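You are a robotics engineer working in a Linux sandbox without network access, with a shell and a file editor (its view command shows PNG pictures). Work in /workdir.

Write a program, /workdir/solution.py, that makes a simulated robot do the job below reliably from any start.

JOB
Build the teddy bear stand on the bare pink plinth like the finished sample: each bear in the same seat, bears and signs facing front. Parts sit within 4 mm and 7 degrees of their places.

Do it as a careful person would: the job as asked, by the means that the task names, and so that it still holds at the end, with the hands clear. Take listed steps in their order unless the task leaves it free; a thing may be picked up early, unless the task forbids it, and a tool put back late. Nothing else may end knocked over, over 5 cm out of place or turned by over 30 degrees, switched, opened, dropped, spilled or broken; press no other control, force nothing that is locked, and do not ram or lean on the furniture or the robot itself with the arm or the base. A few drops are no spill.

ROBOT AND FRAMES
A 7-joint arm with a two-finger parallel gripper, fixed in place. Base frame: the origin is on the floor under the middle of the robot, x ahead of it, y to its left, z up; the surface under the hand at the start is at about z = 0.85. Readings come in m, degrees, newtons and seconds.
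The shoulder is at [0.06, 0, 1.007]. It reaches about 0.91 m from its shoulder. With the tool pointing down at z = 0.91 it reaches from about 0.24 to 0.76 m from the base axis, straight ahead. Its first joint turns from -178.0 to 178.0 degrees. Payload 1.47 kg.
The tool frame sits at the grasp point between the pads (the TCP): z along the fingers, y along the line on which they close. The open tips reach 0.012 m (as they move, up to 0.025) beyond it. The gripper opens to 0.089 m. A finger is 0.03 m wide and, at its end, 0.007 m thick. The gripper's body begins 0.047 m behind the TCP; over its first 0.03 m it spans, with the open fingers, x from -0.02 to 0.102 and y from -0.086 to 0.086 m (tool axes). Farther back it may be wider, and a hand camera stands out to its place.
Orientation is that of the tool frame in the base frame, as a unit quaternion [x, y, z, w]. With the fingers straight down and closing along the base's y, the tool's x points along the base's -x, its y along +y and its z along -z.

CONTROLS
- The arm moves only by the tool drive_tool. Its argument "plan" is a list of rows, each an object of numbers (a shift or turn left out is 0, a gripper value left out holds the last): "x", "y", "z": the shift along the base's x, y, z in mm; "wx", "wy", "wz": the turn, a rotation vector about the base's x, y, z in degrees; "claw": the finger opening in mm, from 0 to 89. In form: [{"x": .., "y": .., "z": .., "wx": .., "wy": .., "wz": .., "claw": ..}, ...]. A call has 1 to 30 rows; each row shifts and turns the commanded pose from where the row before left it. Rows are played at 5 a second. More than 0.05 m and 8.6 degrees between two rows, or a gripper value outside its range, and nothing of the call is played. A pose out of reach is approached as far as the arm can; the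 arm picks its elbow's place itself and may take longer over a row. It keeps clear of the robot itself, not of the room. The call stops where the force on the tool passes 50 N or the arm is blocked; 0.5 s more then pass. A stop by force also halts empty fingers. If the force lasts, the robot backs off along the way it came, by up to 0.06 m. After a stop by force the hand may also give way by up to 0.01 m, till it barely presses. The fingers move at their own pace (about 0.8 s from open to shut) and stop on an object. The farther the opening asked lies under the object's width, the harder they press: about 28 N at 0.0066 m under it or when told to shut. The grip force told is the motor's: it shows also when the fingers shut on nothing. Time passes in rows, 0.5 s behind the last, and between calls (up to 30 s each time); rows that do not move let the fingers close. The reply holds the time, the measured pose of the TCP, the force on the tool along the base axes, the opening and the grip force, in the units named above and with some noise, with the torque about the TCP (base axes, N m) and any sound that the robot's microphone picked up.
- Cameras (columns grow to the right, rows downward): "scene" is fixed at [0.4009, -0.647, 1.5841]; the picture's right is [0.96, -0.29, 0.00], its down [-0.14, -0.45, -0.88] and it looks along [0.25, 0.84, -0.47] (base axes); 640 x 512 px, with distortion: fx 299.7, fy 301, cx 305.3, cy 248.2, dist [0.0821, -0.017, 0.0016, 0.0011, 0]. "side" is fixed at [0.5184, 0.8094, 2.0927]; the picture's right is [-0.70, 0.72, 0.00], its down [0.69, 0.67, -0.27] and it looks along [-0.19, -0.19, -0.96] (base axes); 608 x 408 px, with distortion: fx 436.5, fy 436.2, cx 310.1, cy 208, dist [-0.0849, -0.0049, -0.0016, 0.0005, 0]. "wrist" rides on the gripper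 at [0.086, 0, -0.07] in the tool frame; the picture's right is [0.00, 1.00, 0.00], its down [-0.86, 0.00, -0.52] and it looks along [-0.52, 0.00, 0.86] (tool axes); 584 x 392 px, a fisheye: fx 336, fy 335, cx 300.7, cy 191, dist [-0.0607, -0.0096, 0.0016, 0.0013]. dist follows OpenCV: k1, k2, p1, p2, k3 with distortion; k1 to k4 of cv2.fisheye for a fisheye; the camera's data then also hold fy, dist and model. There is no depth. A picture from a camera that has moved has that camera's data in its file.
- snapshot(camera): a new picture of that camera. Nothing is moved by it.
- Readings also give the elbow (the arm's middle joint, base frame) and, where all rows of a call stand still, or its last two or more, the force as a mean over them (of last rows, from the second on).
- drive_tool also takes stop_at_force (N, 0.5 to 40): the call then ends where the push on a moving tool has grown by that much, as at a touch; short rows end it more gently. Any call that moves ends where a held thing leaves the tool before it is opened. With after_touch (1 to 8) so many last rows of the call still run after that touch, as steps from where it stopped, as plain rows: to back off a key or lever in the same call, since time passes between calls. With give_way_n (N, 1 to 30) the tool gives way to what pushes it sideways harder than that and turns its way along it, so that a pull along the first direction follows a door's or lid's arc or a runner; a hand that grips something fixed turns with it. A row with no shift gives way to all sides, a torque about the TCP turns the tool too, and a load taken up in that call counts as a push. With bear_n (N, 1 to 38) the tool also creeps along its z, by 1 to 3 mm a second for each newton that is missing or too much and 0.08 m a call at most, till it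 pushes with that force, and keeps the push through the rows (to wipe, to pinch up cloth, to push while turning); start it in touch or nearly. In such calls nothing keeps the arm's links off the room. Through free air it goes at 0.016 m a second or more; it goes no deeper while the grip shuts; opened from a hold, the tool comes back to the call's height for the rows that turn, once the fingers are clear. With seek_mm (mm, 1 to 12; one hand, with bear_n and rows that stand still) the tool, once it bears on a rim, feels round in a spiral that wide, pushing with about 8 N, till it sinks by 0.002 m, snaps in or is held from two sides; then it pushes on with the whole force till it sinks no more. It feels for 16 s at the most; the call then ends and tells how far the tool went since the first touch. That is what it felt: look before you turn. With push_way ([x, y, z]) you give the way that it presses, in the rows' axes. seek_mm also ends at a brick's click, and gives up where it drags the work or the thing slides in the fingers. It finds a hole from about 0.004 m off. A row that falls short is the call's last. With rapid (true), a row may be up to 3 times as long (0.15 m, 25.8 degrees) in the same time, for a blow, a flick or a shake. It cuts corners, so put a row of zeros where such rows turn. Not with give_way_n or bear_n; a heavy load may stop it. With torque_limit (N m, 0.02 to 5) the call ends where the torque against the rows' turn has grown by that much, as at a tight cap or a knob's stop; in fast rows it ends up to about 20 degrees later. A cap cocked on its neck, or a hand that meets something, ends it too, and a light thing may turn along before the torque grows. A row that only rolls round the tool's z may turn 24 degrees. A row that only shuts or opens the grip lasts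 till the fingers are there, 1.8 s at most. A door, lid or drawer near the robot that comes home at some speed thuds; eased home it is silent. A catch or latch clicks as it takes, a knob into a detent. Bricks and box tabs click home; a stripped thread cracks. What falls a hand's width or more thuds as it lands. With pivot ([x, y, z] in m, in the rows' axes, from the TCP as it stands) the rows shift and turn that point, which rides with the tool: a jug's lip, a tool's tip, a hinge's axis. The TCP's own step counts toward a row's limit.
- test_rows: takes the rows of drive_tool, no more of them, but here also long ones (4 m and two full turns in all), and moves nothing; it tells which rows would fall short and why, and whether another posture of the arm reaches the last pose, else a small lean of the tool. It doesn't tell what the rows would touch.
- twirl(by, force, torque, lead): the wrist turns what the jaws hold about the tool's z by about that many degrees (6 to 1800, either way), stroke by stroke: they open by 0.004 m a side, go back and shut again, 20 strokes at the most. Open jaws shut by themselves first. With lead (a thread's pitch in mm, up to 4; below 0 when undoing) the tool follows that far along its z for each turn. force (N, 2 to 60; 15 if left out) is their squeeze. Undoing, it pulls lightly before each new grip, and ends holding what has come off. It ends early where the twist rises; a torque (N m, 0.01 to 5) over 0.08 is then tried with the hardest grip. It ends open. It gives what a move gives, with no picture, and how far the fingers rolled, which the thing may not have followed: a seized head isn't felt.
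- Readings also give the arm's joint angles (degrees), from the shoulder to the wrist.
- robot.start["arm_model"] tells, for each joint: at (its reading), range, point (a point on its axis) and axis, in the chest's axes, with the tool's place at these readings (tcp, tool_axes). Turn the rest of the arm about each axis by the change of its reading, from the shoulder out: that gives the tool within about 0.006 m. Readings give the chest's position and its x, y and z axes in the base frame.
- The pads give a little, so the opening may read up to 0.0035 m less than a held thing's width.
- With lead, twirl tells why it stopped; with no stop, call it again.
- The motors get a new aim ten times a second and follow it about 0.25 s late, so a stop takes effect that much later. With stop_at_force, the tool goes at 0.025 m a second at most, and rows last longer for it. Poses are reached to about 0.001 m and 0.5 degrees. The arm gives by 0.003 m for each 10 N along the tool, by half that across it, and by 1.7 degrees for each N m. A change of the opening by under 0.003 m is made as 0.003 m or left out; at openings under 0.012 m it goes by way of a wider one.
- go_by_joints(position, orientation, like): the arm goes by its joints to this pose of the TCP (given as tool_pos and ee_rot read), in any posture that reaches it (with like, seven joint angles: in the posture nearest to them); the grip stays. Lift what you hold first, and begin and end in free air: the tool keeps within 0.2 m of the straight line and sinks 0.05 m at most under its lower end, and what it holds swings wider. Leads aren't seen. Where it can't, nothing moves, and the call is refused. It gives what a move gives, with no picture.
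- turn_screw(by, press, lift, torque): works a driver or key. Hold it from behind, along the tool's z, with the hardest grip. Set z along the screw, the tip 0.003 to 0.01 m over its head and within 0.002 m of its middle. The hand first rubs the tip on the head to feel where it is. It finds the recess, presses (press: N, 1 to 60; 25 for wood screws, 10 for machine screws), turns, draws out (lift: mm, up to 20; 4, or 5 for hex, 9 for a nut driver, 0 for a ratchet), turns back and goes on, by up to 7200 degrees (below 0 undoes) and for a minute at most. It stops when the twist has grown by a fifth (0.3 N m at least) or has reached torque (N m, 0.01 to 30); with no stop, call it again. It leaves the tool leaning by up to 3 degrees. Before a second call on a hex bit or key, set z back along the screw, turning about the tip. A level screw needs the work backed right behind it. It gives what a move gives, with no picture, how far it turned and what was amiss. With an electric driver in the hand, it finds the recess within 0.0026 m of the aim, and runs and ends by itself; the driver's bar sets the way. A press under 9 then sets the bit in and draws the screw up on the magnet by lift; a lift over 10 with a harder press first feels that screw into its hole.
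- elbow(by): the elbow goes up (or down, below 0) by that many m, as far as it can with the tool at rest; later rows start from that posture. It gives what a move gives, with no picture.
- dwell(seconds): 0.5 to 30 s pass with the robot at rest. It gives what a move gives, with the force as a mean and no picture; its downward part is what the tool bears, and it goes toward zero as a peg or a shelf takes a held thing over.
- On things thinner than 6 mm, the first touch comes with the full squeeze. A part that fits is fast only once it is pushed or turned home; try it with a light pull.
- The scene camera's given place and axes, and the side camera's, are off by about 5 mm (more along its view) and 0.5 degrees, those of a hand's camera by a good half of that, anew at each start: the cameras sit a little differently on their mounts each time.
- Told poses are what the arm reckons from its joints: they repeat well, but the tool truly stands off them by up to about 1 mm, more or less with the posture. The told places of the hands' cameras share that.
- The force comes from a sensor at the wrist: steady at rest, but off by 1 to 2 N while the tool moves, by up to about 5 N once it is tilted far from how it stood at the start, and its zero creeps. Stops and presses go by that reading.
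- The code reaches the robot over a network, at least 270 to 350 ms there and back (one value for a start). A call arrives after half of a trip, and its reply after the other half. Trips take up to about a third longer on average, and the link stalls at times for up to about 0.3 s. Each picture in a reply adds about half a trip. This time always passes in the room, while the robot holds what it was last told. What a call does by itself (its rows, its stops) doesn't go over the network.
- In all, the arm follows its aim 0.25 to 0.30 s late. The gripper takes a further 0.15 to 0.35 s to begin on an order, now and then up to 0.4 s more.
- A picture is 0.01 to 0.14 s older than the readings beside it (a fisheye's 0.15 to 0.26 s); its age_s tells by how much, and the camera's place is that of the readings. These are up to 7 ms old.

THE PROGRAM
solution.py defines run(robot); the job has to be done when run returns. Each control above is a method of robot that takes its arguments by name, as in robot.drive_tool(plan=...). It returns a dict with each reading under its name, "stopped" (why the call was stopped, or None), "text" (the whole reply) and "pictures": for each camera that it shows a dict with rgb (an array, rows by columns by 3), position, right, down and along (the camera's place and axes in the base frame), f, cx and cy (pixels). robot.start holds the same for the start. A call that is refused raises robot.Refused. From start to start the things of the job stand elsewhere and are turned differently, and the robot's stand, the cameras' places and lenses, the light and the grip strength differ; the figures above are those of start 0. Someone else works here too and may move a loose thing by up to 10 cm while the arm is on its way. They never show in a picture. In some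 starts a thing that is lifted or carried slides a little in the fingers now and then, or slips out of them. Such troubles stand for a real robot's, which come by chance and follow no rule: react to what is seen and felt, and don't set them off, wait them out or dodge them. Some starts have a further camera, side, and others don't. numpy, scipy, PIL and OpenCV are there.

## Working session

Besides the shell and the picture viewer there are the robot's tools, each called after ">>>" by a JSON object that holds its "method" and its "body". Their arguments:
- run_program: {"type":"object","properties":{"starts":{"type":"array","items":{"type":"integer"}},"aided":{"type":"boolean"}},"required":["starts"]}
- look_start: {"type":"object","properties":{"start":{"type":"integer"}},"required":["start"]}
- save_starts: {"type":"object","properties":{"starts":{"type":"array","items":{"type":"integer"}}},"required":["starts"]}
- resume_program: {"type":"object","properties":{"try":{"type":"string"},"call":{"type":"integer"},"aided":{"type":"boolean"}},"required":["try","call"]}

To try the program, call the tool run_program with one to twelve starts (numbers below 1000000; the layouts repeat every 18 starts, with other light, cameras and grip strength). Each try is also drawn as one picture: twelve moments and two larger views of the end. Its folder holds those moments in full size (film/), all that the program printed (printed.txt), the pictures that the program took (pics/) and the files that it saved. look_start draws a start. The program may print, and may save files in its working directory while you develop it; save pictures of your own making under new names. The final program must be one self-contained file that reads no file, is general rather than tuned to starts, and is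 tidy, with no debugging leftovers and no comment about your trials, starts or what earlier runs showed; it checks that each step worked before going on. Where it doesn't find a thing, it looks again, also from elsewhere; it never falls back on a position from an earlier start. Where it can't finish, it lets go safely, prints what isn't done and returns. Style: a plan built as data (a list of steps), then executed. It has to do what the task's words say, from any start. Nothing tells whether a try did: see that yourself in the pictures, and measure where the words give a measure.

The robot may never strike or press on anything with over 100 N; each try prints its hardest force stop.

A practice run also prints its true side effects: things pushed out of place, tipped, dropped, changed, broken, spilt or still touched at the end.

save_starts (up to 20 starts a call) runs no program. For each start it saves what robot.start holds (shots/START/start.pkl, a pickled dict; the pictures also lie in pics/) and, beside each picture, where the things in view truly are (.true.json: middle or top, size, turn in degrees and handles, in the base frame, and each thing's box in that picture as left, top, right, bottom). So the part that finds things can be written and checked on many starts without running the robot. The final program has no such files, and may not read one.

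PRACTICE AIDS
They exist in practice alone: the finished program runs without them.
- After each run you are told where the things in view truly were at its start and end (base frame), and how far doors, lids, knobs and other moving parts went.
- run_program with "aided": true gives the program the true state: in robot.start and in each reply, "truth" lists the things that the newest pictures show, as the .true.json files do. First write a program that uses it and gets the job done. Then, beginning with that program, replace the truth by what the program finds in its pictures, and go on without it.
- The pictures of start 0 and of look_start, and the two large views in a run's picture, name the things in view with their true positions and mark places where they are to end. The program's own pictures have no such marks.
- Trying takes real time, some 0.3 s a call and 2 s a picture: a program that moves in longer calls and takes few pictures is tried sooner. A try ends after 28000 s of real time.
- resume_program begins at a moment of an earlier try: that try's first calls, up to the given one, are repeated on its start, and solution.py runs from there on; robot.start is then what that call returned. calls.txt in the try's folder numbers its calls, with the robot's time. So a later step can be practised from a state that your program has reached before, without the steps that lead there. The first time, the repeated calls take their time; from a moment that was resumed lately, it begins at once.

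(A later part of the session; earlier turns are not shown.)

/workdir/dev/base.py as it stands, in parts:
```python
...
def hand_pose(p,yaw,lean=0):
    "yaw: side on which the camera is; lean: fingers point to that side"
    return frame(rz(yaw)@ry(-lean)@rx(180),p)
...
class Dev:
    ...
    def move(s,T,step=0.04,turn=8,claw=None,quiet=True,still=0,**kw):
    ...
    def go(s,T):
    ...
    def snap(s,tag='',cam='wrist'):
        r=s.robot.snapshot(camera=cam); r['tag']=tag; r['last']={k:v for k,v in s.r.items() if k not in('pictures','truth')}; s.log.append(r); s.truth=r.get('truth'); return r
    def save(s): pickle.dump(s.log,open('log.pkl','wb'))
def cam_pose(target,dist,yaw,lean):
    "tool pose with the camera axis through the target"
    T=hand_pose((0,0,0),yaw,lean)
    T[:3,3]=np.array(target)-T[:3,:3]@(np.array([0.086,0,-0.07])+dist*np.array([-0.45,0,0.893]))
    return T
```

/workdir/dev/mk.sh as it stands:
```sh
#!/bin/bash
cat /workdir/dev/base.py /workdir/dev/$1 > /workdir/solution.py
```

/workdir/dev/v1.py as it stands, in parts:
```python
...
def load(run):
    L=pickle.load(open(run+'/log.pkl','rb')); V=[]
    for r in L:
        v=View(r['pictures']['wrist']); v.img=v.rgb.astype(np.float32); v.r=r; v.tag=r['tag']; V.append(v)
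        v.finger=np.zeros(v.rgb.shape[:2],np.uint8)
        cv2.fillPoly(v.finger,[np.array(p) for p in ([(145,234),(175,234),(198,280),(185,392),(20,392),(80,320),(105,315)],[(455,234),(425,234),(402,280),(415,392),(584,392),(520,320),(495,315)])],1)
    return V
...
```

>>> {"method": "run_program", "body": {"starts": [0], "aided": true}}

```text
start 0: the program ran to its end; ended at 221 s after 143 calls; force stops 0; side effects: none; picture: runs/006_start0/film.png
truly, at the start (base frame, m): bear stand plinth middle [0.286, 0.435, 0.863], turned -49.0 degrees; short post middle [0.338, 0.719, 0.887], turned 58.0 degrees; short post middle [0.355, 0.565, 0.887], turned 158.0 degrees; tall post middle [0.092, 0.643, 0.92], turned -45.0 degrees; long step middle [0.028, 0.578, 0.856], turned -49.0 degrees; square step middle [0.674, 0.068, 0.856], turned 59.0 degrees; heart sign middle [0.169, 0.651, 0.936], turned -45.0 degrees; sale sign middle [0.101, 0.719, 0.943], turned -45.0 degrees; pocket bear middle [0.538, 0.075, 0.887], turned -31.0 degrees; pocket bear middle [0.572, 0.277, 0.887], turned -25.0 degrees; pocket bear middle [0.367, 0.237, 0.887], turned -29.0 degrees; pocket bear middle [0.627, 0.182, 0.887], turned -53.0 degrees; pocket bear middle [0.454, 0.196, 0.887], turned -79.0 degrees; pocket bear middle [0.507, 0.349, 0.887], turned -26.0 degrees; little teddy bear middle [0.539, 0.495, 0.907]; little teddy bear middle [0.671, 0.378, 0.907]
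truly, at the end (base frame, m): bear stand plinth middle [0.285, 0.435, 0.863], turned -49.0 degrees; short post middle [0.233, 0.502, 0.895], turned 41.0 degrees; short post middle [0.344, 0.373, 0.895], turned 131.0 degrees; tall post middle [0.336, 0.478, 0.922], turned -49.0 degrees; long step middle [0.288, 0.438, 0.927], turned -49.0 degrees; square step middle [0.336, 0.479, 0.982], turned 131.0 degrees; heart sign middle [0.274, 0.557, 0.938], turned -49.0 degrees; sale sign middle [0.411, 0.4, 0.963], turned 130.0 degrees; pocket bear middle [0.538, 0.075, 0.887], turned -31.0 degrees; pocket bear middle [0.572, 0.277, 0.887], turned -25.0 degrees; pocket bear middle [0.367, 0.237, 0.887], turned -29.0 degrees; pocket bear middle [0.627, 0.182, 0.887], turned -53.0 degrees; pocket bear middle [0.454, 0.196, 0.887], turned -79.0 degrees; pocket bear middle [0.507, 0.349, 0.887], turned -26.0 degrees
 0.5] [0.01, 0.01, 0.01]
  done {'name': 'square step', 'centre': [0.335, 0.478, 0.982], 'size': [0.058, 0.058, 0.012], 'yaw': 131.0, 'tilt': 0, 'foot_top_z': [0.976, 0.988]} [0.3349 0.4781 0.974 ]
go [ 78.  37.   0.  52.  30.  72. -62.] [76.5, 37.2, 3.6, 53.1, 27.6, 70.7, -60.8] [-0.5  0.   0.2] None 158.8
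GRIP sale sign 0.004 25.5 [0.2, 0.2, 0.5]
move err [ 0.6  0.2 -0.1] [-0.01 -0.2  -0.16] [75.4, 35.2, 5.7, 65.8, 28.6, 60.9, -65.4] None [0.6, 0.4, -0.3] 0.004
move err [0.  0.8 2.3] [0.69 0.36 0.1 ] [47.9, 11.3, -14.4, 96.5, 38.9, 80.5, -107.1] None [0.2, 0.2, 3.4] 0.004
move err [-0.1 -0.4  0.1] [ 0.14  0.1  -0.02] [48.1, 11.2, -14.4, 96.8, 38.3, 80.2, -106.8] None [0.6, 0.1, 3.8] 0.004
  hover {'name': 'sale sign', 'centre': [0.363, 0.454, 1.003], 'size': [0.054, 0.012, 0.174], 'yaw': -49.0, 'tilt': 80, 'foot_top_z': [0.961, 1.045]}
move err [ 1.9 -1.7  1.6] [ 0.14  0.01 -0.31] [47.8, 12.2, -13.9, 100.6, 39.1, 76.1, -109.5] None [2.1, -1.9, 5.0] 0.004
  seated dz [ 1.9107605  -1.70347783 -6.4       ] [2.1, -1.9, 5.0] [0.25, 0.3, 0.06]
move err [-3.2  0.5 -1.9] [-0.67 -0.33 -0.  ] [46.8, 10.4, -13.1, 92.2, 36.8, 84.0, -103.1] None [0.3, 0.4, 0.3] 0.0299
  done {'name': 'sale sign', 'centre': [0.411, 0.4, 0.963], 'size': [0.054, 0.012, 0.174], 'yaw': 130.0, 'tilt': 180, 'foot_top_z': [0.876, 1.05]} [0.4053 0.4068 0.856 ]
go [ 73.  28.   0.  65.  23.  76. -65.] [71.7, 28.7, 2.1, 63.7, 21.3, 76.5, -64.4] [0.3 0.5 0.3] None 189.2
GRIP heart sign 0.004 25.0 [0.3, 0.5, 0.3]
move err [-0.1  0.3 -0.5] [0.08 0.09 0.07] [70.7, 26.9, 4.0, 76.3, 22.0, 65.7, -68.1] None [0.6, 0.4, -0.1] 0.004
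move err [ 0.7  0.8 -0.2] [ 0.19 -0.19 -0.28] [62.7, 15.9, -2.1, 91.7, 26.5, 65.6, -80.0] None [0.1, 0.0, 0.0] 0.004
  hover {'name': 'heart sign', 'centre': [0.275, 0.557, 0.962], 'size': [0.07, 0.012, 0.161], 'yaw': -49.0, 'tilt': 0, 'foot_top_z': [0.882, 1.042]}
move err [ 0.2  0.3 10. ] [0.02 0.08 0.21] [62.2, 16.8, -1.4, 94.3, 27.1, 62.9, -81.7] stopped in row 12: the force on the tool changed by as much as was asked; the commanded pose now lies on the row's line, as far along as the tool got [0.7, 1.9, 0.5] 0.004
  seated dz [0.20925165 0.27905665 2.        ] [0.7, 1.9, 0.5] [0.09, 0.05, 0.05]
  done {'name': 'heart sign', 'centre': [0.274, 0.557, 0.938], 'size': [0.07, 0.012, 0.161], 'yaw': -49.0, 'tilt': 0, 'foot_top_z': [0.858, 1.019]} [0.2736 0.5573 0.856 ]
go [ 65. -66.   1. 155.  -6.  42.   8.] [64.4, -66.2, 1.1, 155.0, -4.5, 41.6, 7.1] [ 0.4  0.4 -0.1] None 219.0
```

```bash
cd /workdir; r=$(ls -d runs/* | tail -1); sed -e "s/'size': \[[^]]*\], //; s/stopped in row \(.*\): the force.*tool got/TOUCH \1/" $r/printed.txt | cut -c1-220; python3 - <<E
import pickle,cv2,numpy as np
L=pickle.load(open('$r/log.pkl','rb'))
ims=[r['pictures']['wrist']['rgb'][:,110:490,::-1] for r in L if r['tag'].split()[-1] in('hover','done','end')]
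cv2.imwrite('/tmp/m.png',np.vstack([np.hstack(ims[i:i+5]) for i in range(0,15,5)]))
E
```

```text
go [62. 21.  0. 90.  2. 55. -7.] [61.2, 20.9, 0.8, 89.3, 1.9, 55.1, -7.2] [ 0.  -0.1 -0.4] None 4.9
GRIP short post 0.0202 27.8 [0.0, -0.1, 0.6]
move err [0.4 0.2 0.3] [-0.15  0.18 -0.03] [60.2, 21.9, 2.0, 92.6, 1.2, 50.7, -6.9] None [0.4, 0.0, 0.4] 0.0202
move err [-0.4  0.2  0.2] [ 0.13  0.09 -0.2 ] [53.7, -7.6, 0.1, 134.7, -5.0, 38.3, 16.3] None [0.0, 0.1, 0.4] 0.0202
  hover {'name': 'short post', 'centre': [0.343, 0.373, 0.92], 'yaw': 131.0, 'tilt': 0, 'foot_top_z': [0.882, 0.957]}
move err [-0.2 -0.  24.9] [-0.04 -0.01  0.4 ] [53.4, -6.8, 0.2, 135.6, -5.2, 36.7, 15.8] TOUCH 6 [0.2, 0.2, 1.1] 0.0202
  seated dz [-2.35914388e-01 -1.48007487e-02  1.69000000e+01] [0.2, 0.2, 1.1] [0.0, 0.01, 0.0]
  done {'name': 'short post', 'centre': [0.344, 0.373, 0.895], 'yaw': 132.0, 'tilt': 0, 'foot_top_z': [0.858, 0.932]} [0.3442 0.3733 0.856 ]
go [70. 47. -0. 53. -6. 56. 14.] [69.1, 46.8, 1.9, 52.2, -7.8, 56.8, 14.9] [0.4 0.1 0.8] None 33.7
GRIP short post 0.0202 27.7 [-0.4, 0.2, 0.3]
move err [ 0.4  0.3 -0.3] [0.13 0.5  0.07] [68.6, 46.6, 2.5, 57.7, -8.1, 51.5, 15.6] None [0.0, 0.4, 0.2] 0.0202
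move err [ 0.1  0.1 -0.8] [0.14 0.1  0.25] [73.1, 1.2, 1.0, 128.0, -25.4, 31.9, 52.2] None [-0.1, 0.2, 0.4] 0.0202
  hover {'name': 'short post', 'centre': [0.232, 0.502, 0.918], 'yaw': 41.0, 'tilt': 0, 'foot_top_z': [0.881, 0.955]}
move err [ 0.2  0.  10.1] [ 0.07 -0.38 -0.31] [72.9, 3.5, 0.9, 129.0, -29.1, 29.1, 56.2] TOUCH 10 [-0.1, -0.1, 1.3] 0.0202
  seated dz [0.2078031  0.04535356 2.1       ] [-0.1, -0.1, 1.3] [-0.03, 0.02, 0.01]
  done {'name': 'short post', 'centre': [0.233, 0.501, 0.895], 'yaw': 41.0, 'tilt': 0, 'foot_top_z': [0.858, 0.932]} [0.2323 0.5013 0.856 ]
go [ 93.  21.   0.  90.   0.  69. -38.] [90.9, 21.3, 2.9, 89.8, -1.3, 68.9, -37.3] [-0.4  0.4 -0.2] None 64.0
GRIP long step 0.058 28.1 [0.0, 0.3, 0.0]
move err [-0.1  0.4 -0.7] [-0.41 -0.07 -0.14] [89.3, 22.8, 4.8, 92.6, -2.1, 65.0, -36.7] None [0.0, 0.0, -1.0] 0.058
move err [0.8 0.4 2. ] [0.15 0.06 0.25] [67.7, 2.8, -5.5, 102.9, 0.3, 74.1, -69.2] None [0.5, 0.0, -1.0] 0.058
move err [-0.1 -0.7 -0.6] [ 0.06 -0.15  0.15] [66.9, 4.7, -4.6, 112.8, 0.3, 62.4, -69.1] None [-0.1, 0.0, -0.9] 0.058
  hover {'name': 'long step', 'centre': [0.288, 0.437, 0.941], 'yaw': -49.0, 'tilt': 1, 'foot_top_z': [0.934, 0.948]}
move err [ 0.1 -0.1 10.2] [0.2  0.16 0.04] [66.5, 5.6, -4.3, 114.2, 0.8, 60.2, -69.5] TOUCH 8 [-0.1, 0.2, 0.5] 0.058
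  seated dz [ 0.13594435 -0.0847236   2.2       ] [-0.1, 0.2, 0.5] [-0.04, -0.01, -0.01]
  done {'name': 'long step', 'centre': [0.288, 0.438, 0.927], 'yaw': -49.0, 'tilt': 0, 'foot_top_z': [0.921, 0.933]} [0.2883 0.4373 0.919 ]
go [ 93.  19.  -0.  85. -21.  61.  56.] [90.2, 19.3, 3.3, 84.4, -22.1, 60.8, 56.2] [-0.2  0.3  0.3] None 95.8
GRIP tall post 0.0202 27.8 [0.3, 0.4, 0.4]
move err [-0.4  1.   0. ] [-0.08  0.11 -0.32] [89.3, 20.1, 4.0, 88.1, -23.6, 56.9, 58.6] None [0.0, 0.3, 0.0] 0.0202
move err [ 0.2 -0.4 -0.6] [-0.16  0.02  0.04] [69.2, 0.1, -6.9, 121.6, -15.0, 35.9, 31.5] None [0.0, 0.5, -0.3] 0.0202
  hover {'name': 'tall post', 'centre': [0.336, 0.478, 0.946], 'yaw': -49.0, 'tilt': 0, 'foot_top_z': [0.882, 1.011]}
move err [-0.1 -0.2  9.4] [-0.16  0.02  0.04] [68.7, 1.8, -6.7, 123.7, -16.0, 32.2, 32.7] TOUCH 11 [-0.5, 0.1, 1.4] 0.0202
  seated dz [-0.12446996 -0.21125585  1.4       ] [-0.5, 0.1, 1.4] [-0.1, -0.01, -0.03]
  done {'name': 'tall post', 'centre': [0.335, 0.478, 0.922], 'yaw': -49.0, 'tilt': 0, 'foot_top_z': [0.858, 0.987]} [0.3349 0.4781 0.856 ]
go [ 6. 30.  0. 77.  0. 73. 37.] [6.4, 30.0, -0.2, 76.7, 0.1, 73.4, 37.3] [ 0.  -0.7 -0.7] None 126.7
GRIP square step 0.058 27.4 [-0.3, 0.1, 0.1]
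move err [-0.3  0.4  0.1] [-0.22  0.06 -0.21] [6.7, 30.7, -0.5, 80.5, 0.1, 68.9, 37.5] None [-0.3, 0.2, -0.5] 0.058
move err [ 0.1 -0.3 -0.3] [ 0.13  0.3  -0.33] [36.8, 16.2, 27.1, 90.7, -7.3, 75.0, 24.0] None [-0.3, 0.2, -0.6] 0.058
  hover {'name': 'square step', 'centre': [0.334, 0.478, 0.997], 'yaw': 131.0, 'tilt': 1, 'foot_top_z': [0.99, 1.003]}
move err [0.3 0.6 9.9] [-0.03 -0.25  0.18] [37.0, 16.5, 27.1, 92.7, -8.0, 72.7, 24.1] TOUCH 9 [0.2, 0.0, 0.5] 0.058
  seated dz [0.27553004 0.58874415 1.9       ] [0.2, 0.0, 0.5] [0.01, 0.01, 0.01]
  done {'name': 'square step', 'centre': [0.335, 0.478, 0.982], 'yaw': 131.0, 'tilt': 0, 'foot_top_z': [0.976, 0.988]} [0.3349 0.4781 0.974 ]
go [ 78.  37.   0.  52.  30.  72. -62.] [76.5, 37.2, 3.6, 53.1, 27.6, 70.7, -60.8] [-0.5  0.   0.2] None 158.8
GRIP sale sign 0.004 25.5 [0.2, 0.2, 0.5]
move err [ 0.6  0.2 -0.1] [-0.01 -0.2  -0.16] [75.4, 35.2, 5.7, 65.8, 28.6, 60.9, -65.4] None [0.6, 0.4, -0.3] 0.004
move err [0.  0.8 2.3] [0.69 0.36 0.1 ] [47.9, 11.3, -14.4, 96.5, 38.9, 80.5, -107.1] None [0.2, 0.2, 3.4] 0.004
move err [-0.1 -0.4  0.1] [ 0.14  0.1  -0.02] [48.1, 11.2, -14.4, 96.8, 38.3, 80.2, -106.8] None [0.6, 0.1, 3.8] 0.004
  hover {'name': 'sale sign', 'centre': [0.363, 0.454, 1.003], 'yaw': -49.0, 'tilt': 80, 'foot_top_z': [0.961, 1.045]}
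move err [ 1.9 -1.7  1.6] [ 0.14  0.01 -0.31] [47.8, 12.2, -13.9, 100.6, 39.1, 76.1, -109.5] None [2.1, -1.9, 5.0] 0.004
  seated dz [ 1.9107605  -1.70347783 -6.4       ] [2.1, -1.9, 5.0] [0.25, 0.3, 0.06]
move err [-3.2  0.5 -1.9] [-0.67 -0.33 -0.  ] [46.8, 10.4, -13.1, 92.2, 36.8, 84.0, -103.1] None [0.3, 0.4, 0.3] 0.0299
  done {'name': 'sale sign', 'centre': [0.411, 0.4, 0.963], 'yaw': 130.0, 'tilt': 180, 'foot_top_z': [0.876, 1.05]} [0.4053 0.4068 0.856 ]
go [ 73.  28.   0.  65.  23.  76. -65.] [71.7, 28.7, 2.1, 63.7, 21.3, 76.5, -64.4] [0.3 0.5 0.3] None 189.2
GRIP heart sign 0.004 25.0 [0.3, 0.5, 0.3]
move err [-0.1  0.3 -0.5] [0.08 0.09 0.07] [70.7, 26.9, 4.0, 76.3, 22.0, 65.7, -68.1] None [0.6, 0.4, -0.1] 0.004
move err [ 0.7  0.8 -0.2] [ 0.19 -0.19 -0.28] [62.7, 15.9, -2.1, 91.7, 26.5, 65.6, -80.0] None [0.1, 0.0, 0.0] 0.004
  hover {'name': 'heart sign', 'centre': [0.275, 0.557, 0.962], 'yaw': -49.0, 'tilt': 0, 'foot_top_z': [0.882, 1.042]}
move err [ 0.2  0.3 10. ] [0.02 0.08 0.21] [62.2, 16.8, -1.4, 94.3, 27.1, 62.9, -81.7] TOUCH 12 [0.7, 1.9, 0.5] 0.004
  seated dz [0.20925165 0.27905665 2.        ] [0.7, 1.9, 0.5] [0.09, 0.05, 0.05]
  done {'name': 'heart sign', 'centre': [0.274, 0.557, 0.938], 'yaw': -49.0, 'tilt': 0, 'foot_top_z': [0.858, 1.019]} [0.2736 0.5573 0.856 ]
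go [ 65. -66.   1. 155.  -6.  42.   8.] [64.4, -66.2, 1.1, 155.0, -4.5, 41.6, 7.1] [ 0.4  0.4 -0.1] None 219.0
```

View /tmp/m.png

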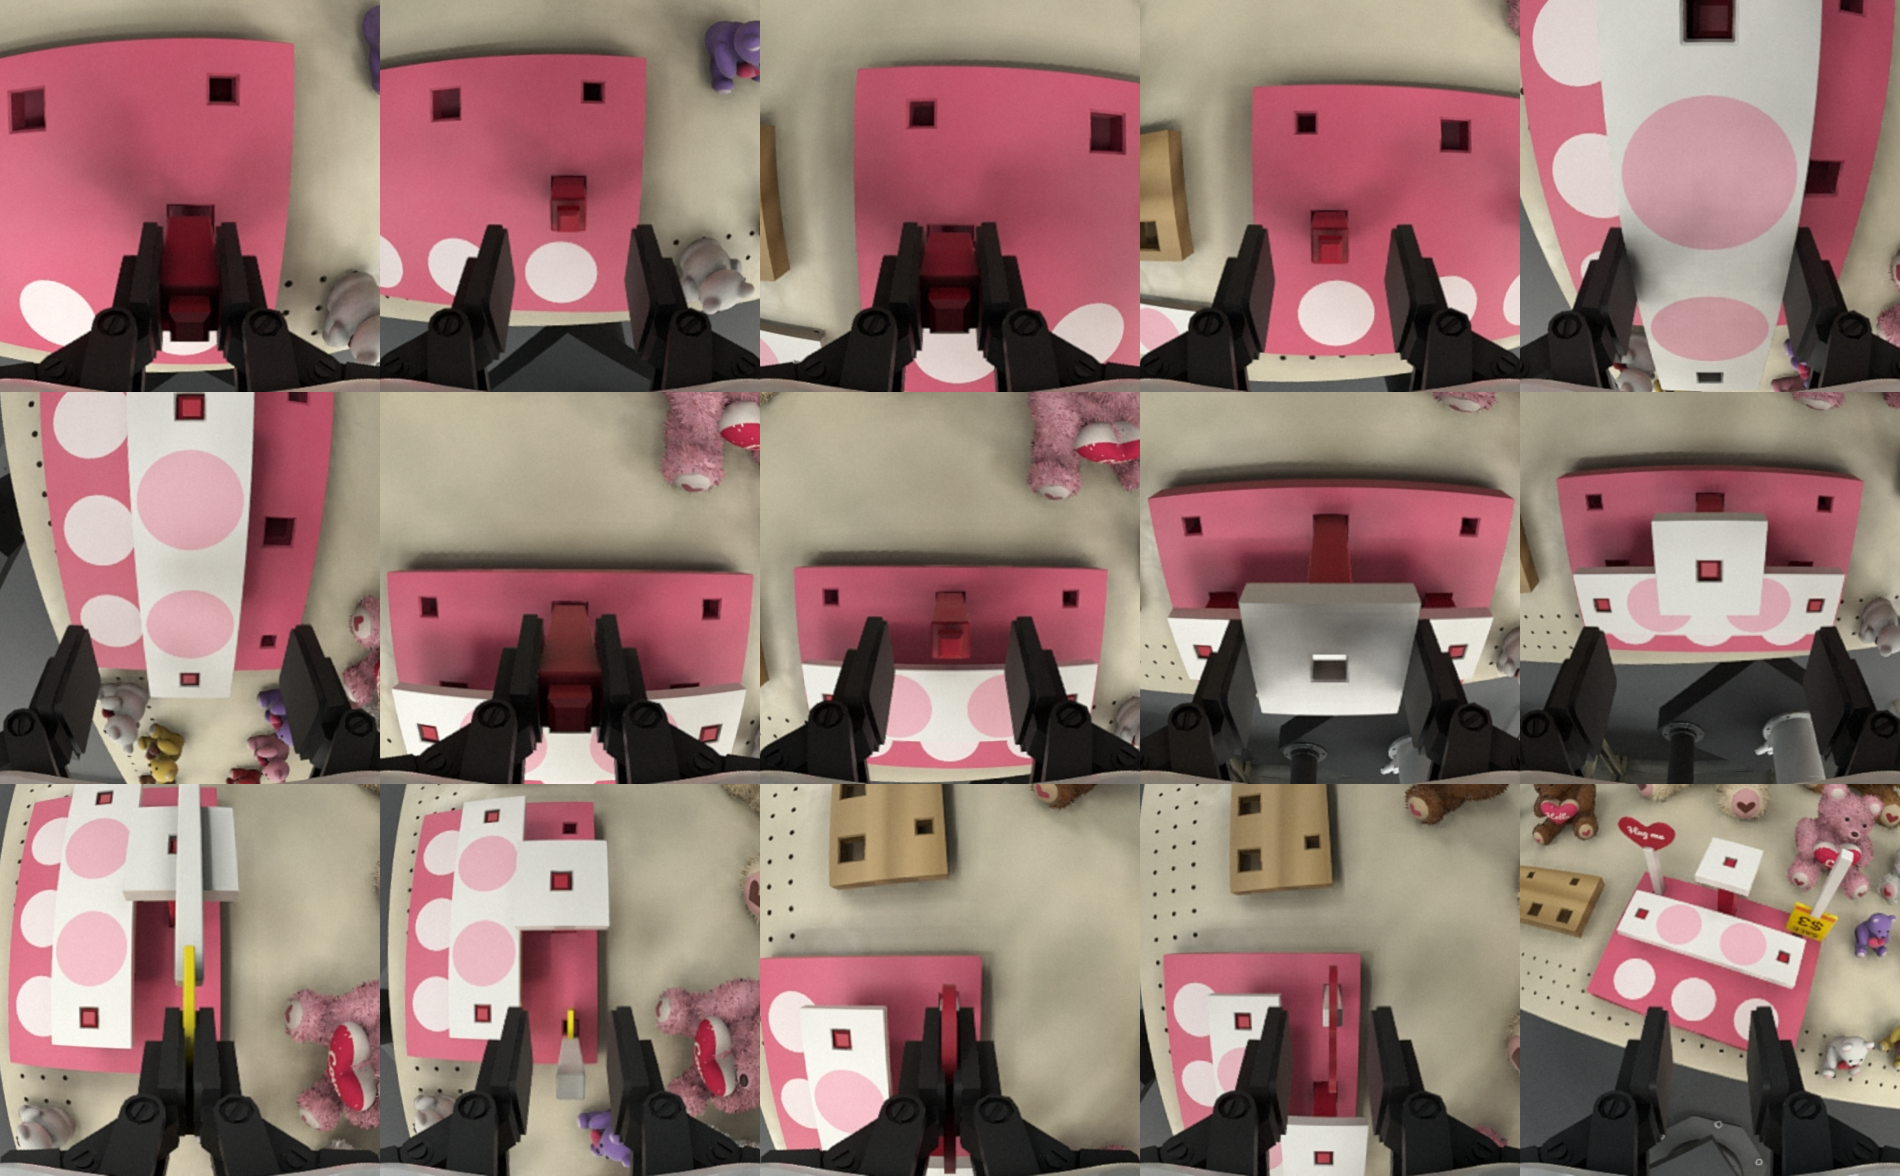

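```bash
cd /workdir; cat > dev/e4.py <<'E'
def run(robot):
    d=Dev(robot)
    pl=[t for t in d.truth if t['name']=='bear stand plinth'][0]; c=np.array(pl['centre'])
    a0=np.degrees(np.arctan2(c[1],c[0]-0.06))
    def ring(az,far):
        r,z,lean=(0.64,1.18,24) if far else (0.44,1.16,46)
        return hand_pose((0.06+r*np.cos(np.radians(az)),r*np.sin(np.radians(az)),z),az,lean)
    first=True
    for k,az in enumerate(np.arange(a0-84,a0+71,14)):
        P=ring(az,k%2)
        if first: d.go(P); first=False
        d.move(P,still=1,quiet=False); d.snap('survey')
    for dy,dist,lean in[(0,.33,25),(-80,.32,5),(80,.32,5)]:
        P=cam_pose(c,dist,a0+dy,lean); d.go(P); d.move(P,still=1); d.snap('calib')
    d.save()
E
dev/mk.sh e4.py
```

```text
(no output)
```

>>> {"method": "run_program", "body": {"starts": [0,1,2,3,4,5,6,7,8,9,10,11], "aided": true}}

```text
start 0: the program ran to its end; ended at 53 s after 34 calls; force stops 0; side effects: none; picture: runs/007_start0/film.png
truly, at the start (base frame, m): bear stand plinth middle [0.286, 0.435, 0.863], turned -49.0 degrees; short post middle [0.338, 0.719, 0.887], turned 58.0 degrees; short post middle [0.355, 0.565, 0.887], turned 158.0 degrees; tall post middle [0.092, 0.643, 0.92], turned -45.0 degrees; long step middle [0.028, 0.578, 0.856], turned -49.0 degrees; square step middle [0.674, 0.068, 0.856], turned 59.0 degrees; heart sign middle [0.169, 0.651, 0.936], turned -45.0 degrees; sale sign middle [0.101, 0.719, 0.943], turned -45.0 degrees; pocket bear middle [0.538, 0.075, 0.887], turned -31.0 degrees; pocket bear middle [0.572, 0.277, 0.887], turned -25.0 degrees; pocket bear middle [0.367, 0.237, 0.887], turned -29.0 degrees; pocket bear middle [0.627, 0.182, 0.887], turned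 -53.0 degrees; pocket bear middle [0.454, 0.196, 0.887], turned -79.0 degrees; pocket bear middle [0.507, 0.349, 0.887], turned -26.0 degrees; little teddy bear middle [0.539, 0.495, 0.907]; little teddy bear middle [0.671, 0.378, 0.907]
truly, at the end (base frame, m): bear stand plinth middle [0.286, 0.435, 0.863], turned -49.0 degrees; short post middle [0.338, 0.719, 0.887], turned 58.0 degrees; short post middle [0.355, 0.565, 0.887], turned 158.0 degrees; tall post middle [0.092, 0.643, 0.92], turned -45.0 degrees; long step middle [0.028, 0.578, 0.856], turned -49.0 degrees; square step middle [0.674, 0.068, 0.856], turned 59.0 degrees; heart sign middle [0.169, 0.651, 0.936], turned -45.0 degrees; sale sign middle [0.101, 0.719, 0.943], turned -45.0 degrees; pocket bear middle [0.538, 0.075, 0.887], turned -31.0 degrees; pocket bear middle [0.572, 0.277, 0.887], turned -25.0 degrees; pocket bear middle [0.367, 0.237, 0.887], turned -29.0 degrees; pocket bear middle [0.627, 0.182, 0.887], turned -53.0 degrees; pocket bear middle [0.454, 0.196, 0.887], turned -79.0 degrees; pocket bear middle [0.507, 0.349, 0.887], turned -26.0 degrees; post holder middle [0.112, 0.662, 0.862], turned -45.0 degrees; little teddy bear middle [0.539, 0.495, 0.907]
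go [-21. -39.   0. 140.  -0.  33.   0.] [-20.7, -38.6, -0.7, 140.2, -0.8, 32.1, 0.5] [ 0.2  0.  -0.1] None 3.3
move err [ 0.2  0.1 -0.1] [-0.08  0.03  0.14] [-20.7, -38.5, -0.7, 140.0, -0.8, 32.4, 0.5] None [-0.7, 0.0, 0.0] 0.0889
move err [0.  0.2 0.7] [ 0.17  0.15 -0.49] [-13.0, 17.0, 7.3, 68.7, -2.7, 70.6, 1.9] None [-0.6, 0.2, 0.3] 0.0889
move err [-0.7 -0.1 -0.9] [-0.11  0.15  0.13] [-4.5, -39.1, 9.0, 139.8, 12.5, 33.5, -9.5] None [-0.6, -0.1, 0.4] 0.0889
move err [-0.3  0.1  1.1] [ 0.12 -0.04 -0.02] [1.5, 17.9, 25.3, 69.1, -9.5, 70.6, 4.9] None [-0.4, 0.1, 0.8] 0.0889
move err [ 0.5 -0.5 -0.8] [-0.39 -0.11 -0.2 ] [8.7, -41.2, 20.5, 138.8, 28.0, 36.5, -20.5] None [0.1, 0.0, 0.8] 0.0889
move err [-0.2  0.   0.9] [ 0.44 -0.    0.08] [14.5, 21.4, 46.9, 69.1, -19.2, 71.7, 9.7] None [-0.2, -0.7, 0.7] 0.0889
move err [ 0.2 -0.8 -0.3] [-0.06  0.04  0.17] [22.0, -45.6, 29.8, 137.2, 42.9, 43.0, -31.4] None [0.0, 0.1, 1.2] 0.0889
move err [-0.2  1.  -0.7] [-0.09 -0.18 -0.13] [33.7, 28.0, 64.8, 67.8, -32.0, 75.4, 15.5] None [0.7, 0.4, -0.1] 0.0889
move err [ 0.1 -0.6  0.6] [0.1  0.11 0.03] [38.9, -50.8, 35.5, 136.0, 53.0, 49.6, -37.8] None [0.2, 0.3, 0.8] 0.0889
move err [ 0.7  0.2 -0.1] [-0.22 -0.04 -0.02] [69.2, 22.7, 49.8, 68.2, -21.6, 72.9, 10.7] None [0.3, -0.2, 0.5] 0.0889
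move err [-0.3  1.1 -0.1] [-0.05 -0.01 -0.25] [-7.5, 51.6, 143.3, 135.5, -54.8, 51.1, 39.1] None [0.6, 0.7, 0.2] 0.0889
move err [ 71.8 -27.3  -5.6] [ 5.87  4.24 -4.36] [33.0, 18.1, 108.4, 98.8, -26.9, 57.4, 18.0] None [0.5, 0.4, 0.4] 0.0889
go [ 63. -24.   0. 129.  -0.  50.   0.] [60.6, -24.4, 1.5, 129.0, 1.4, 50.2, -1.1] [ 0.3 -0.2  0.2] None 40.8
go [60.  3. -0. 95. -5. 81. 79.] [58.6, 3.0, 1.9, 94.8, -5.0, 81.3, 78.7] [-0.2 -0.3 -0.3] None 45.1
go [ 65.   3.   0.  95.   5.  81. -79.] [54.4, 3.2, 10.7, 94.7, 4.3, 81.2, -78.2] [ 0.   0.2 -0.7] None 51.0

start 1: the program ran to its end; ended at 54 s after 34 calls; force stops 0; side effects: none; picture: runs/007_start1/film.png
truly, at the start (base frame, m): bear stand plinth middle [0.303, 0.415, 0.863], turned -46.0 degrees; short post middle [0.343, 0.652, 0.887], turned -3.0 degrees; short post middle [0.37, 0.562, 0.887], turned -151.0 degrees; tall post middle [0.106, 0.654, 0.92], turned -45.0 degrees; long step middle [0.018, 0.593, 0.856], turned -26.0 degrees; square step middle [0.667, 0.256, 0.856], turned -6.0 degrees; heart sign middle [0.183, 0.662, 0.936], turned -45.0 degrees; sale sign middle [0.115, 0.73, 0.943], turned -45.0 degrees; pocket bear middle [0.62, 0.112, 0.887], turned -51.0 degrees; pocket bear middle [0.559, 0.366, 0.887], turned -136.0 degrees; pocket bear middle [0.425, 0.246, 0.887], turned 93.0 degrees; pocket bear middle [0.564, 0.201, 0.887], turned -117.0 degrees; pocket bear middle [0.495, 0.128, 0.887], turned -156.0 degrees; pocket bear middle [0.479, 0.315, 0.887], turned -49.0 degrees; little teddy bear middle [0.539, 0.495, 0.907]; post holder middle [0.126, 0.674, 0.862], turned -45.0 degrees
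truly, at the end (base frame, m): bear stand plinth middle [0.303, 0.415, 0.863], turned -46.0 degrees; short post middle [0.343, 0.652, 0.887], turned -3.0 degrees; short post middle [0.37, 0.562, 0.887], turned -151.0 degrees; tall post middle [0.106, 0.654, 0.92], turned -45.0 degrees; long step middle [0.018, 0.593, 0.856], turned -26.0 degrees; square step middle [0.667, 0.256, 0.856], turned -6.0 degrees; heart sign middle [0.183, 0.662, 0.936], turned -45.0 degrees; sale sign middle [0.115, 0.73, 0.943], turned -45.0 degrees; pocket bear middle [0.62, 0.112, 0.887], turned -51.0 degrees; pocket bear middle [0.559, 0.366, 0.887], turned -136.0 degrees; pocket bear middle [0.425, 0.246, 0.887], turned 93.0 degrees; pocket bear middle [0.564, 0.201, 0.887], turned -117.0 degrees; pocket bear middle [0.495, 0.128, 0.887], turned -156.0 degrees; pocket bear middle [0.479, 0.315, 0.887], turned -49.0 degrees; little teddy bear middle [0.539, 0.495, 0.907]; post holder middle [0.126, 0.674, 0.862], turned -45.0 degrees
go [-24. -39.   0. 140.  -0.  33.   0.] [-24.3, -38.6, 0.0, 140.2, -0.3, 32.3, 0.5] [-0.3 -0.1 -0.6] None 3.1
move err [-0.2 -0.1  0.5] [ 0.1   0.09 -0.08] [-24.1, -38.5, -0.2, 139.8, -0.2, 32.7, 0.2] None [0.2, 0.6, -0.2] 0.0888
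move err [ 0.   0.6 -0.4] [ 0.13 -0.12  0.29] [-16.2, 16.6, 7.6, 69.6, -2.4, 69.8, 1.0] None [0.0, 0.1, 0.1] 0.0888
move err [ 0.5 -0.7 -0.2] [-0.25  0.05 -0.14] [-8.0, -38.9, 9.5, 139.6, 12.6, 33.4, -9.2] None [0.2, -0.4, -0.2] 0.0888
move err [-0.2  0.2 -0.2] [0.07 0.19 0.13] [-1.6, 18.1, 25.6, 69.0, -9.5, 70.8, 4.8] None [0.0, -0.1, -0.2] 0.0888
move err [-0.1 -0.3  0.3] [ 0.08 -0.28  0.14] [7.3, -41.1, 19.3, 139.0, 27.3, 35.9, -20.1] None [0.5, -0.1, -0.7] 0.0888
move err [0.4 0.1 0.3] [ 0.12  0.14 -0.03] [13.0, 21.4, 45.3, 68.5, -18.8, 72.1, 9.5] None [0.7, 0.1, -0.1] 0.0888
move err [-0.3 -0.4 -0.3] [-0.21 -0.17 -0.39] [19.2, -45.9, 30.1, 137.4, 42.3, 42.5, -30.3] None [0.1, -0.6, -0.2] 0.0888
move err [ 0.  -0.   0.1] [-0.12  0.25  0.02] [31.2, 27.6, 63.8, 67.6, -30.6, 75.4, 14.8] None [0.3, -0.3, -0.5] 0.0888
move err [-0.1 -0.5 -0.3] [ 0.21  0.03 -0.01] [36.2, -50.8, 35.7, 136.2, 53.2, 49.2, -37.8] None [-0.3, -0.3, -0.2] 0.0888
move err [0.6 1.  0.7] [-0.28 -0.11  0.03] [71.3, 21.2, 42.2, 67.8, -17.7, 72.5, 8.8] None [0.2, -0.8, 0.3] 0.0888
move err [-0.2  0.2 -0.8] [0.13 0.21 0.07] [127.9, -39.2, -10.1, 140.0, -13.6, 32.9, 10.0] None [0.4, -0.5, 0.4] 0.0888
move err [ 89.8 -40.4  -8.2] [ 7.91  4.86 -5.84] [176.5, -13.5, -44.8, 106.2, -17.3, 51.2, 12.7] None [-0.5, -0.5, 0.0] 0.0888
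go [ 60. -26.   0. 130.  -0.  51.   0.] [58.0, -26.1, 1.4, 130.2, 1.2, 51.0, -1.0] [-0.5 -0.   0.5] None 41.7
go [57.  1.  0. 97. -5. 81. 79.] [53.4, 1.3, 4.2, 96.8, -5.2, 81.0, 78.6] [ 0.3  0.5 -0.3] None 46.1
go [ 62.   1.  -0.  97.   5.  81. -79.] [51.5, 0.9, 10.3, 97.2, 4.9, 80.6, -78.7] [ 0.5 -0.1  0.2] None 51.9

start 2: the program ran to its end; ended at 54 s after 34 calls; force stops 0; side effects: none; picture: runs/007_start2/film.png
truly, at the start (base frame, m): bear stand plinth middle [0.482, 0.166, 0.863], turned -92.0 degrees; short post middle [0.654, 0.171, 0.887], turned 0.0 degrees; short post middle [0.474, 0.559, 0.887], turned -108.0 degrees; tall post middle [0.475, 0.425, 0.92], turned -93.0 degrees; long step middle [0.398, 0.441, 0.856], turned -92.0 degrees; square step middle [0.428, -0.365, 0.856], turned -55.0 degrees; heart sign middle [0.532, 0.374, 0.936], turned -93.0 degrees; sale sign middle [0.537, 0.47, 0.943], turned -93.0 degrees; pocket bear middle [0.373, -0.271, 0.887], turned -85.0 degrees; pocket bear middle [0.566, -0.161, 0.887], turned -83.0 degrees; pocket bear middle [0.398, -0.028, 0.887], turned -63.0 degrees; pocket bear middle [0.527, -0.247, 0.887], turned -78.0 degrees; pocket bear middle [0.484, -0.15, 0.887], turned -88.0 degrees; pocket bear middle [0.552, -0.067, 0.887], turned 80.0 degrees; little teddy bear middle [0.681, 0.019, 0.907]
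truly, at the end (base frame, m): bear stand plinth middle [0.482, 0.166, 0.863], turned -92.0 degrees; short post middle [0.654, 0.171, 0.887], turned 0.0 degrees; short post middle [0.474, 0.559, 0.887], turned -108.0 degrees; tall post middle [0.475, 0.425, 0.92], turned -93.0 degrees; long step middle [0.398, 0.441, 0.856], turned -92.0 degrees; square step middle [0.428, -0.365, 0.856], turned -55.0 degrees; heart sign middle [0.532, 0.374, 0.936], turned -93.0 degrees; sale sign middle [0.537, 0.47, 0.943], turned -93.0 degrees; pocket bear middle [0.373, -0.271, 0.887], turned -85.0 degrees; pocket bear middle [0.566, -0.161, 0.887], turned -83.0 degrees; pocket bear middle [0.398, -0.028, 0.887], turned -63.0 degrees; pocket bear middle [0.527, -0.247, 0.887], turned -78.0 degrees; pocket bear middle [0.484, -0.15, 0.887], turned -88.0 degrees; pocket bear middle [0.552, -0.067, 0.887], turned 80.0 degrees; post holder middle [0.503, 0.424, 0.862], turned -93.0 degrees; little teddy bear middle [0.681, 0.019, 0.907]
go [-63. -38.   0. 140.   0.  33.  -0.] [-61.8, -38.5, -0.7, 139.9, -0.6, 32.8, 0.4] [-0.6 -0.   0. ] None 3.9
move err [0.8 0.4 0.2] [-0.4  -0.05  0.07] [-61.9, -38.7, -0.4, 140.3, -0.8, 32.1, 0.6] None [-1.1, 0.1, -1.0] 0.0888
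move err [ 0.1  0.  -0.3] [-0.18  0.25 -0.21] [-53.1, 16.8, 6.1, 69.1, -2.6, 70.3, 1.4] None [-0.1, -0.2, -0.1] 0.0888
move err [-0.5  0.8  0.1] [0.27 0.35 0.22] [-46.1, -39.0, 9.4, 139.5, 13.2, 34.0, -9.9] None [-0.3, -0.1, -0.5] 0.0888
move err [ 0.2 -1.  -0.9] [ 0.1  -0.19 -0.06] [-38.7, 17.8, 23.9, 69.3, -8.8, 70.3, 4.5] None [0.8, -0.2, -0.7] 0.0888
move err [-0.4 -0.3  0.2] [-0.11  0.02 -0.25] [-32.0, -41.3, 20.2, 138.8, 27.7, 36.4, -20.1] None [-0.3, 0.3, -0.2] 0.0888
move err [0.9 0.7 1. ] [ 0.16 -0.05  0.06] [-25.1, 21.4, 45.1, 68.5, -18.7, 71.9, 9.2] None [-0.1, 0.1, -0.1] 0.0888
move err [-0.5 -0.6 -1.1] [ 0.12  0.15 -0.  ] [-18.6, -45.6, 29.6, 137.4, 42.7, 42.6, -31.0] None [0.2, 0.0, 0.0] 0.0888
move err [-0.4  0.6  0.2] [-0.03 -0.28  0.36] [-7.6, 27.5, 64.4, 68.2, -31.2, 74.9, 14.8] None [0.0, -0.2, -0.4] 0.0888
move err [ 0.5 -0.4  0. ] [0.02 0.11 0.02] [0.9, -49.0, 34.2, 136.4, 50.4, 47.3, -36.1] None [-0.3, -0.4, 0.7] 0.0888
move err [-0.3  0.1 -0.2] [ 0.11  0.07 -0.29] [-71.5, -29.9, 110.6, 67.9, 34.9, 76.3, -16.3] None [-0.2, 0.4, 0.8] 0.0888
move err [ 0.3  0.2 -0.3] [-0.05  0.01  0.27] [24.9, -51.1, 36.0, 135.9, 53.8, 50.2, -38.6] None [1.1, -0.3, 1.0] 0.0888
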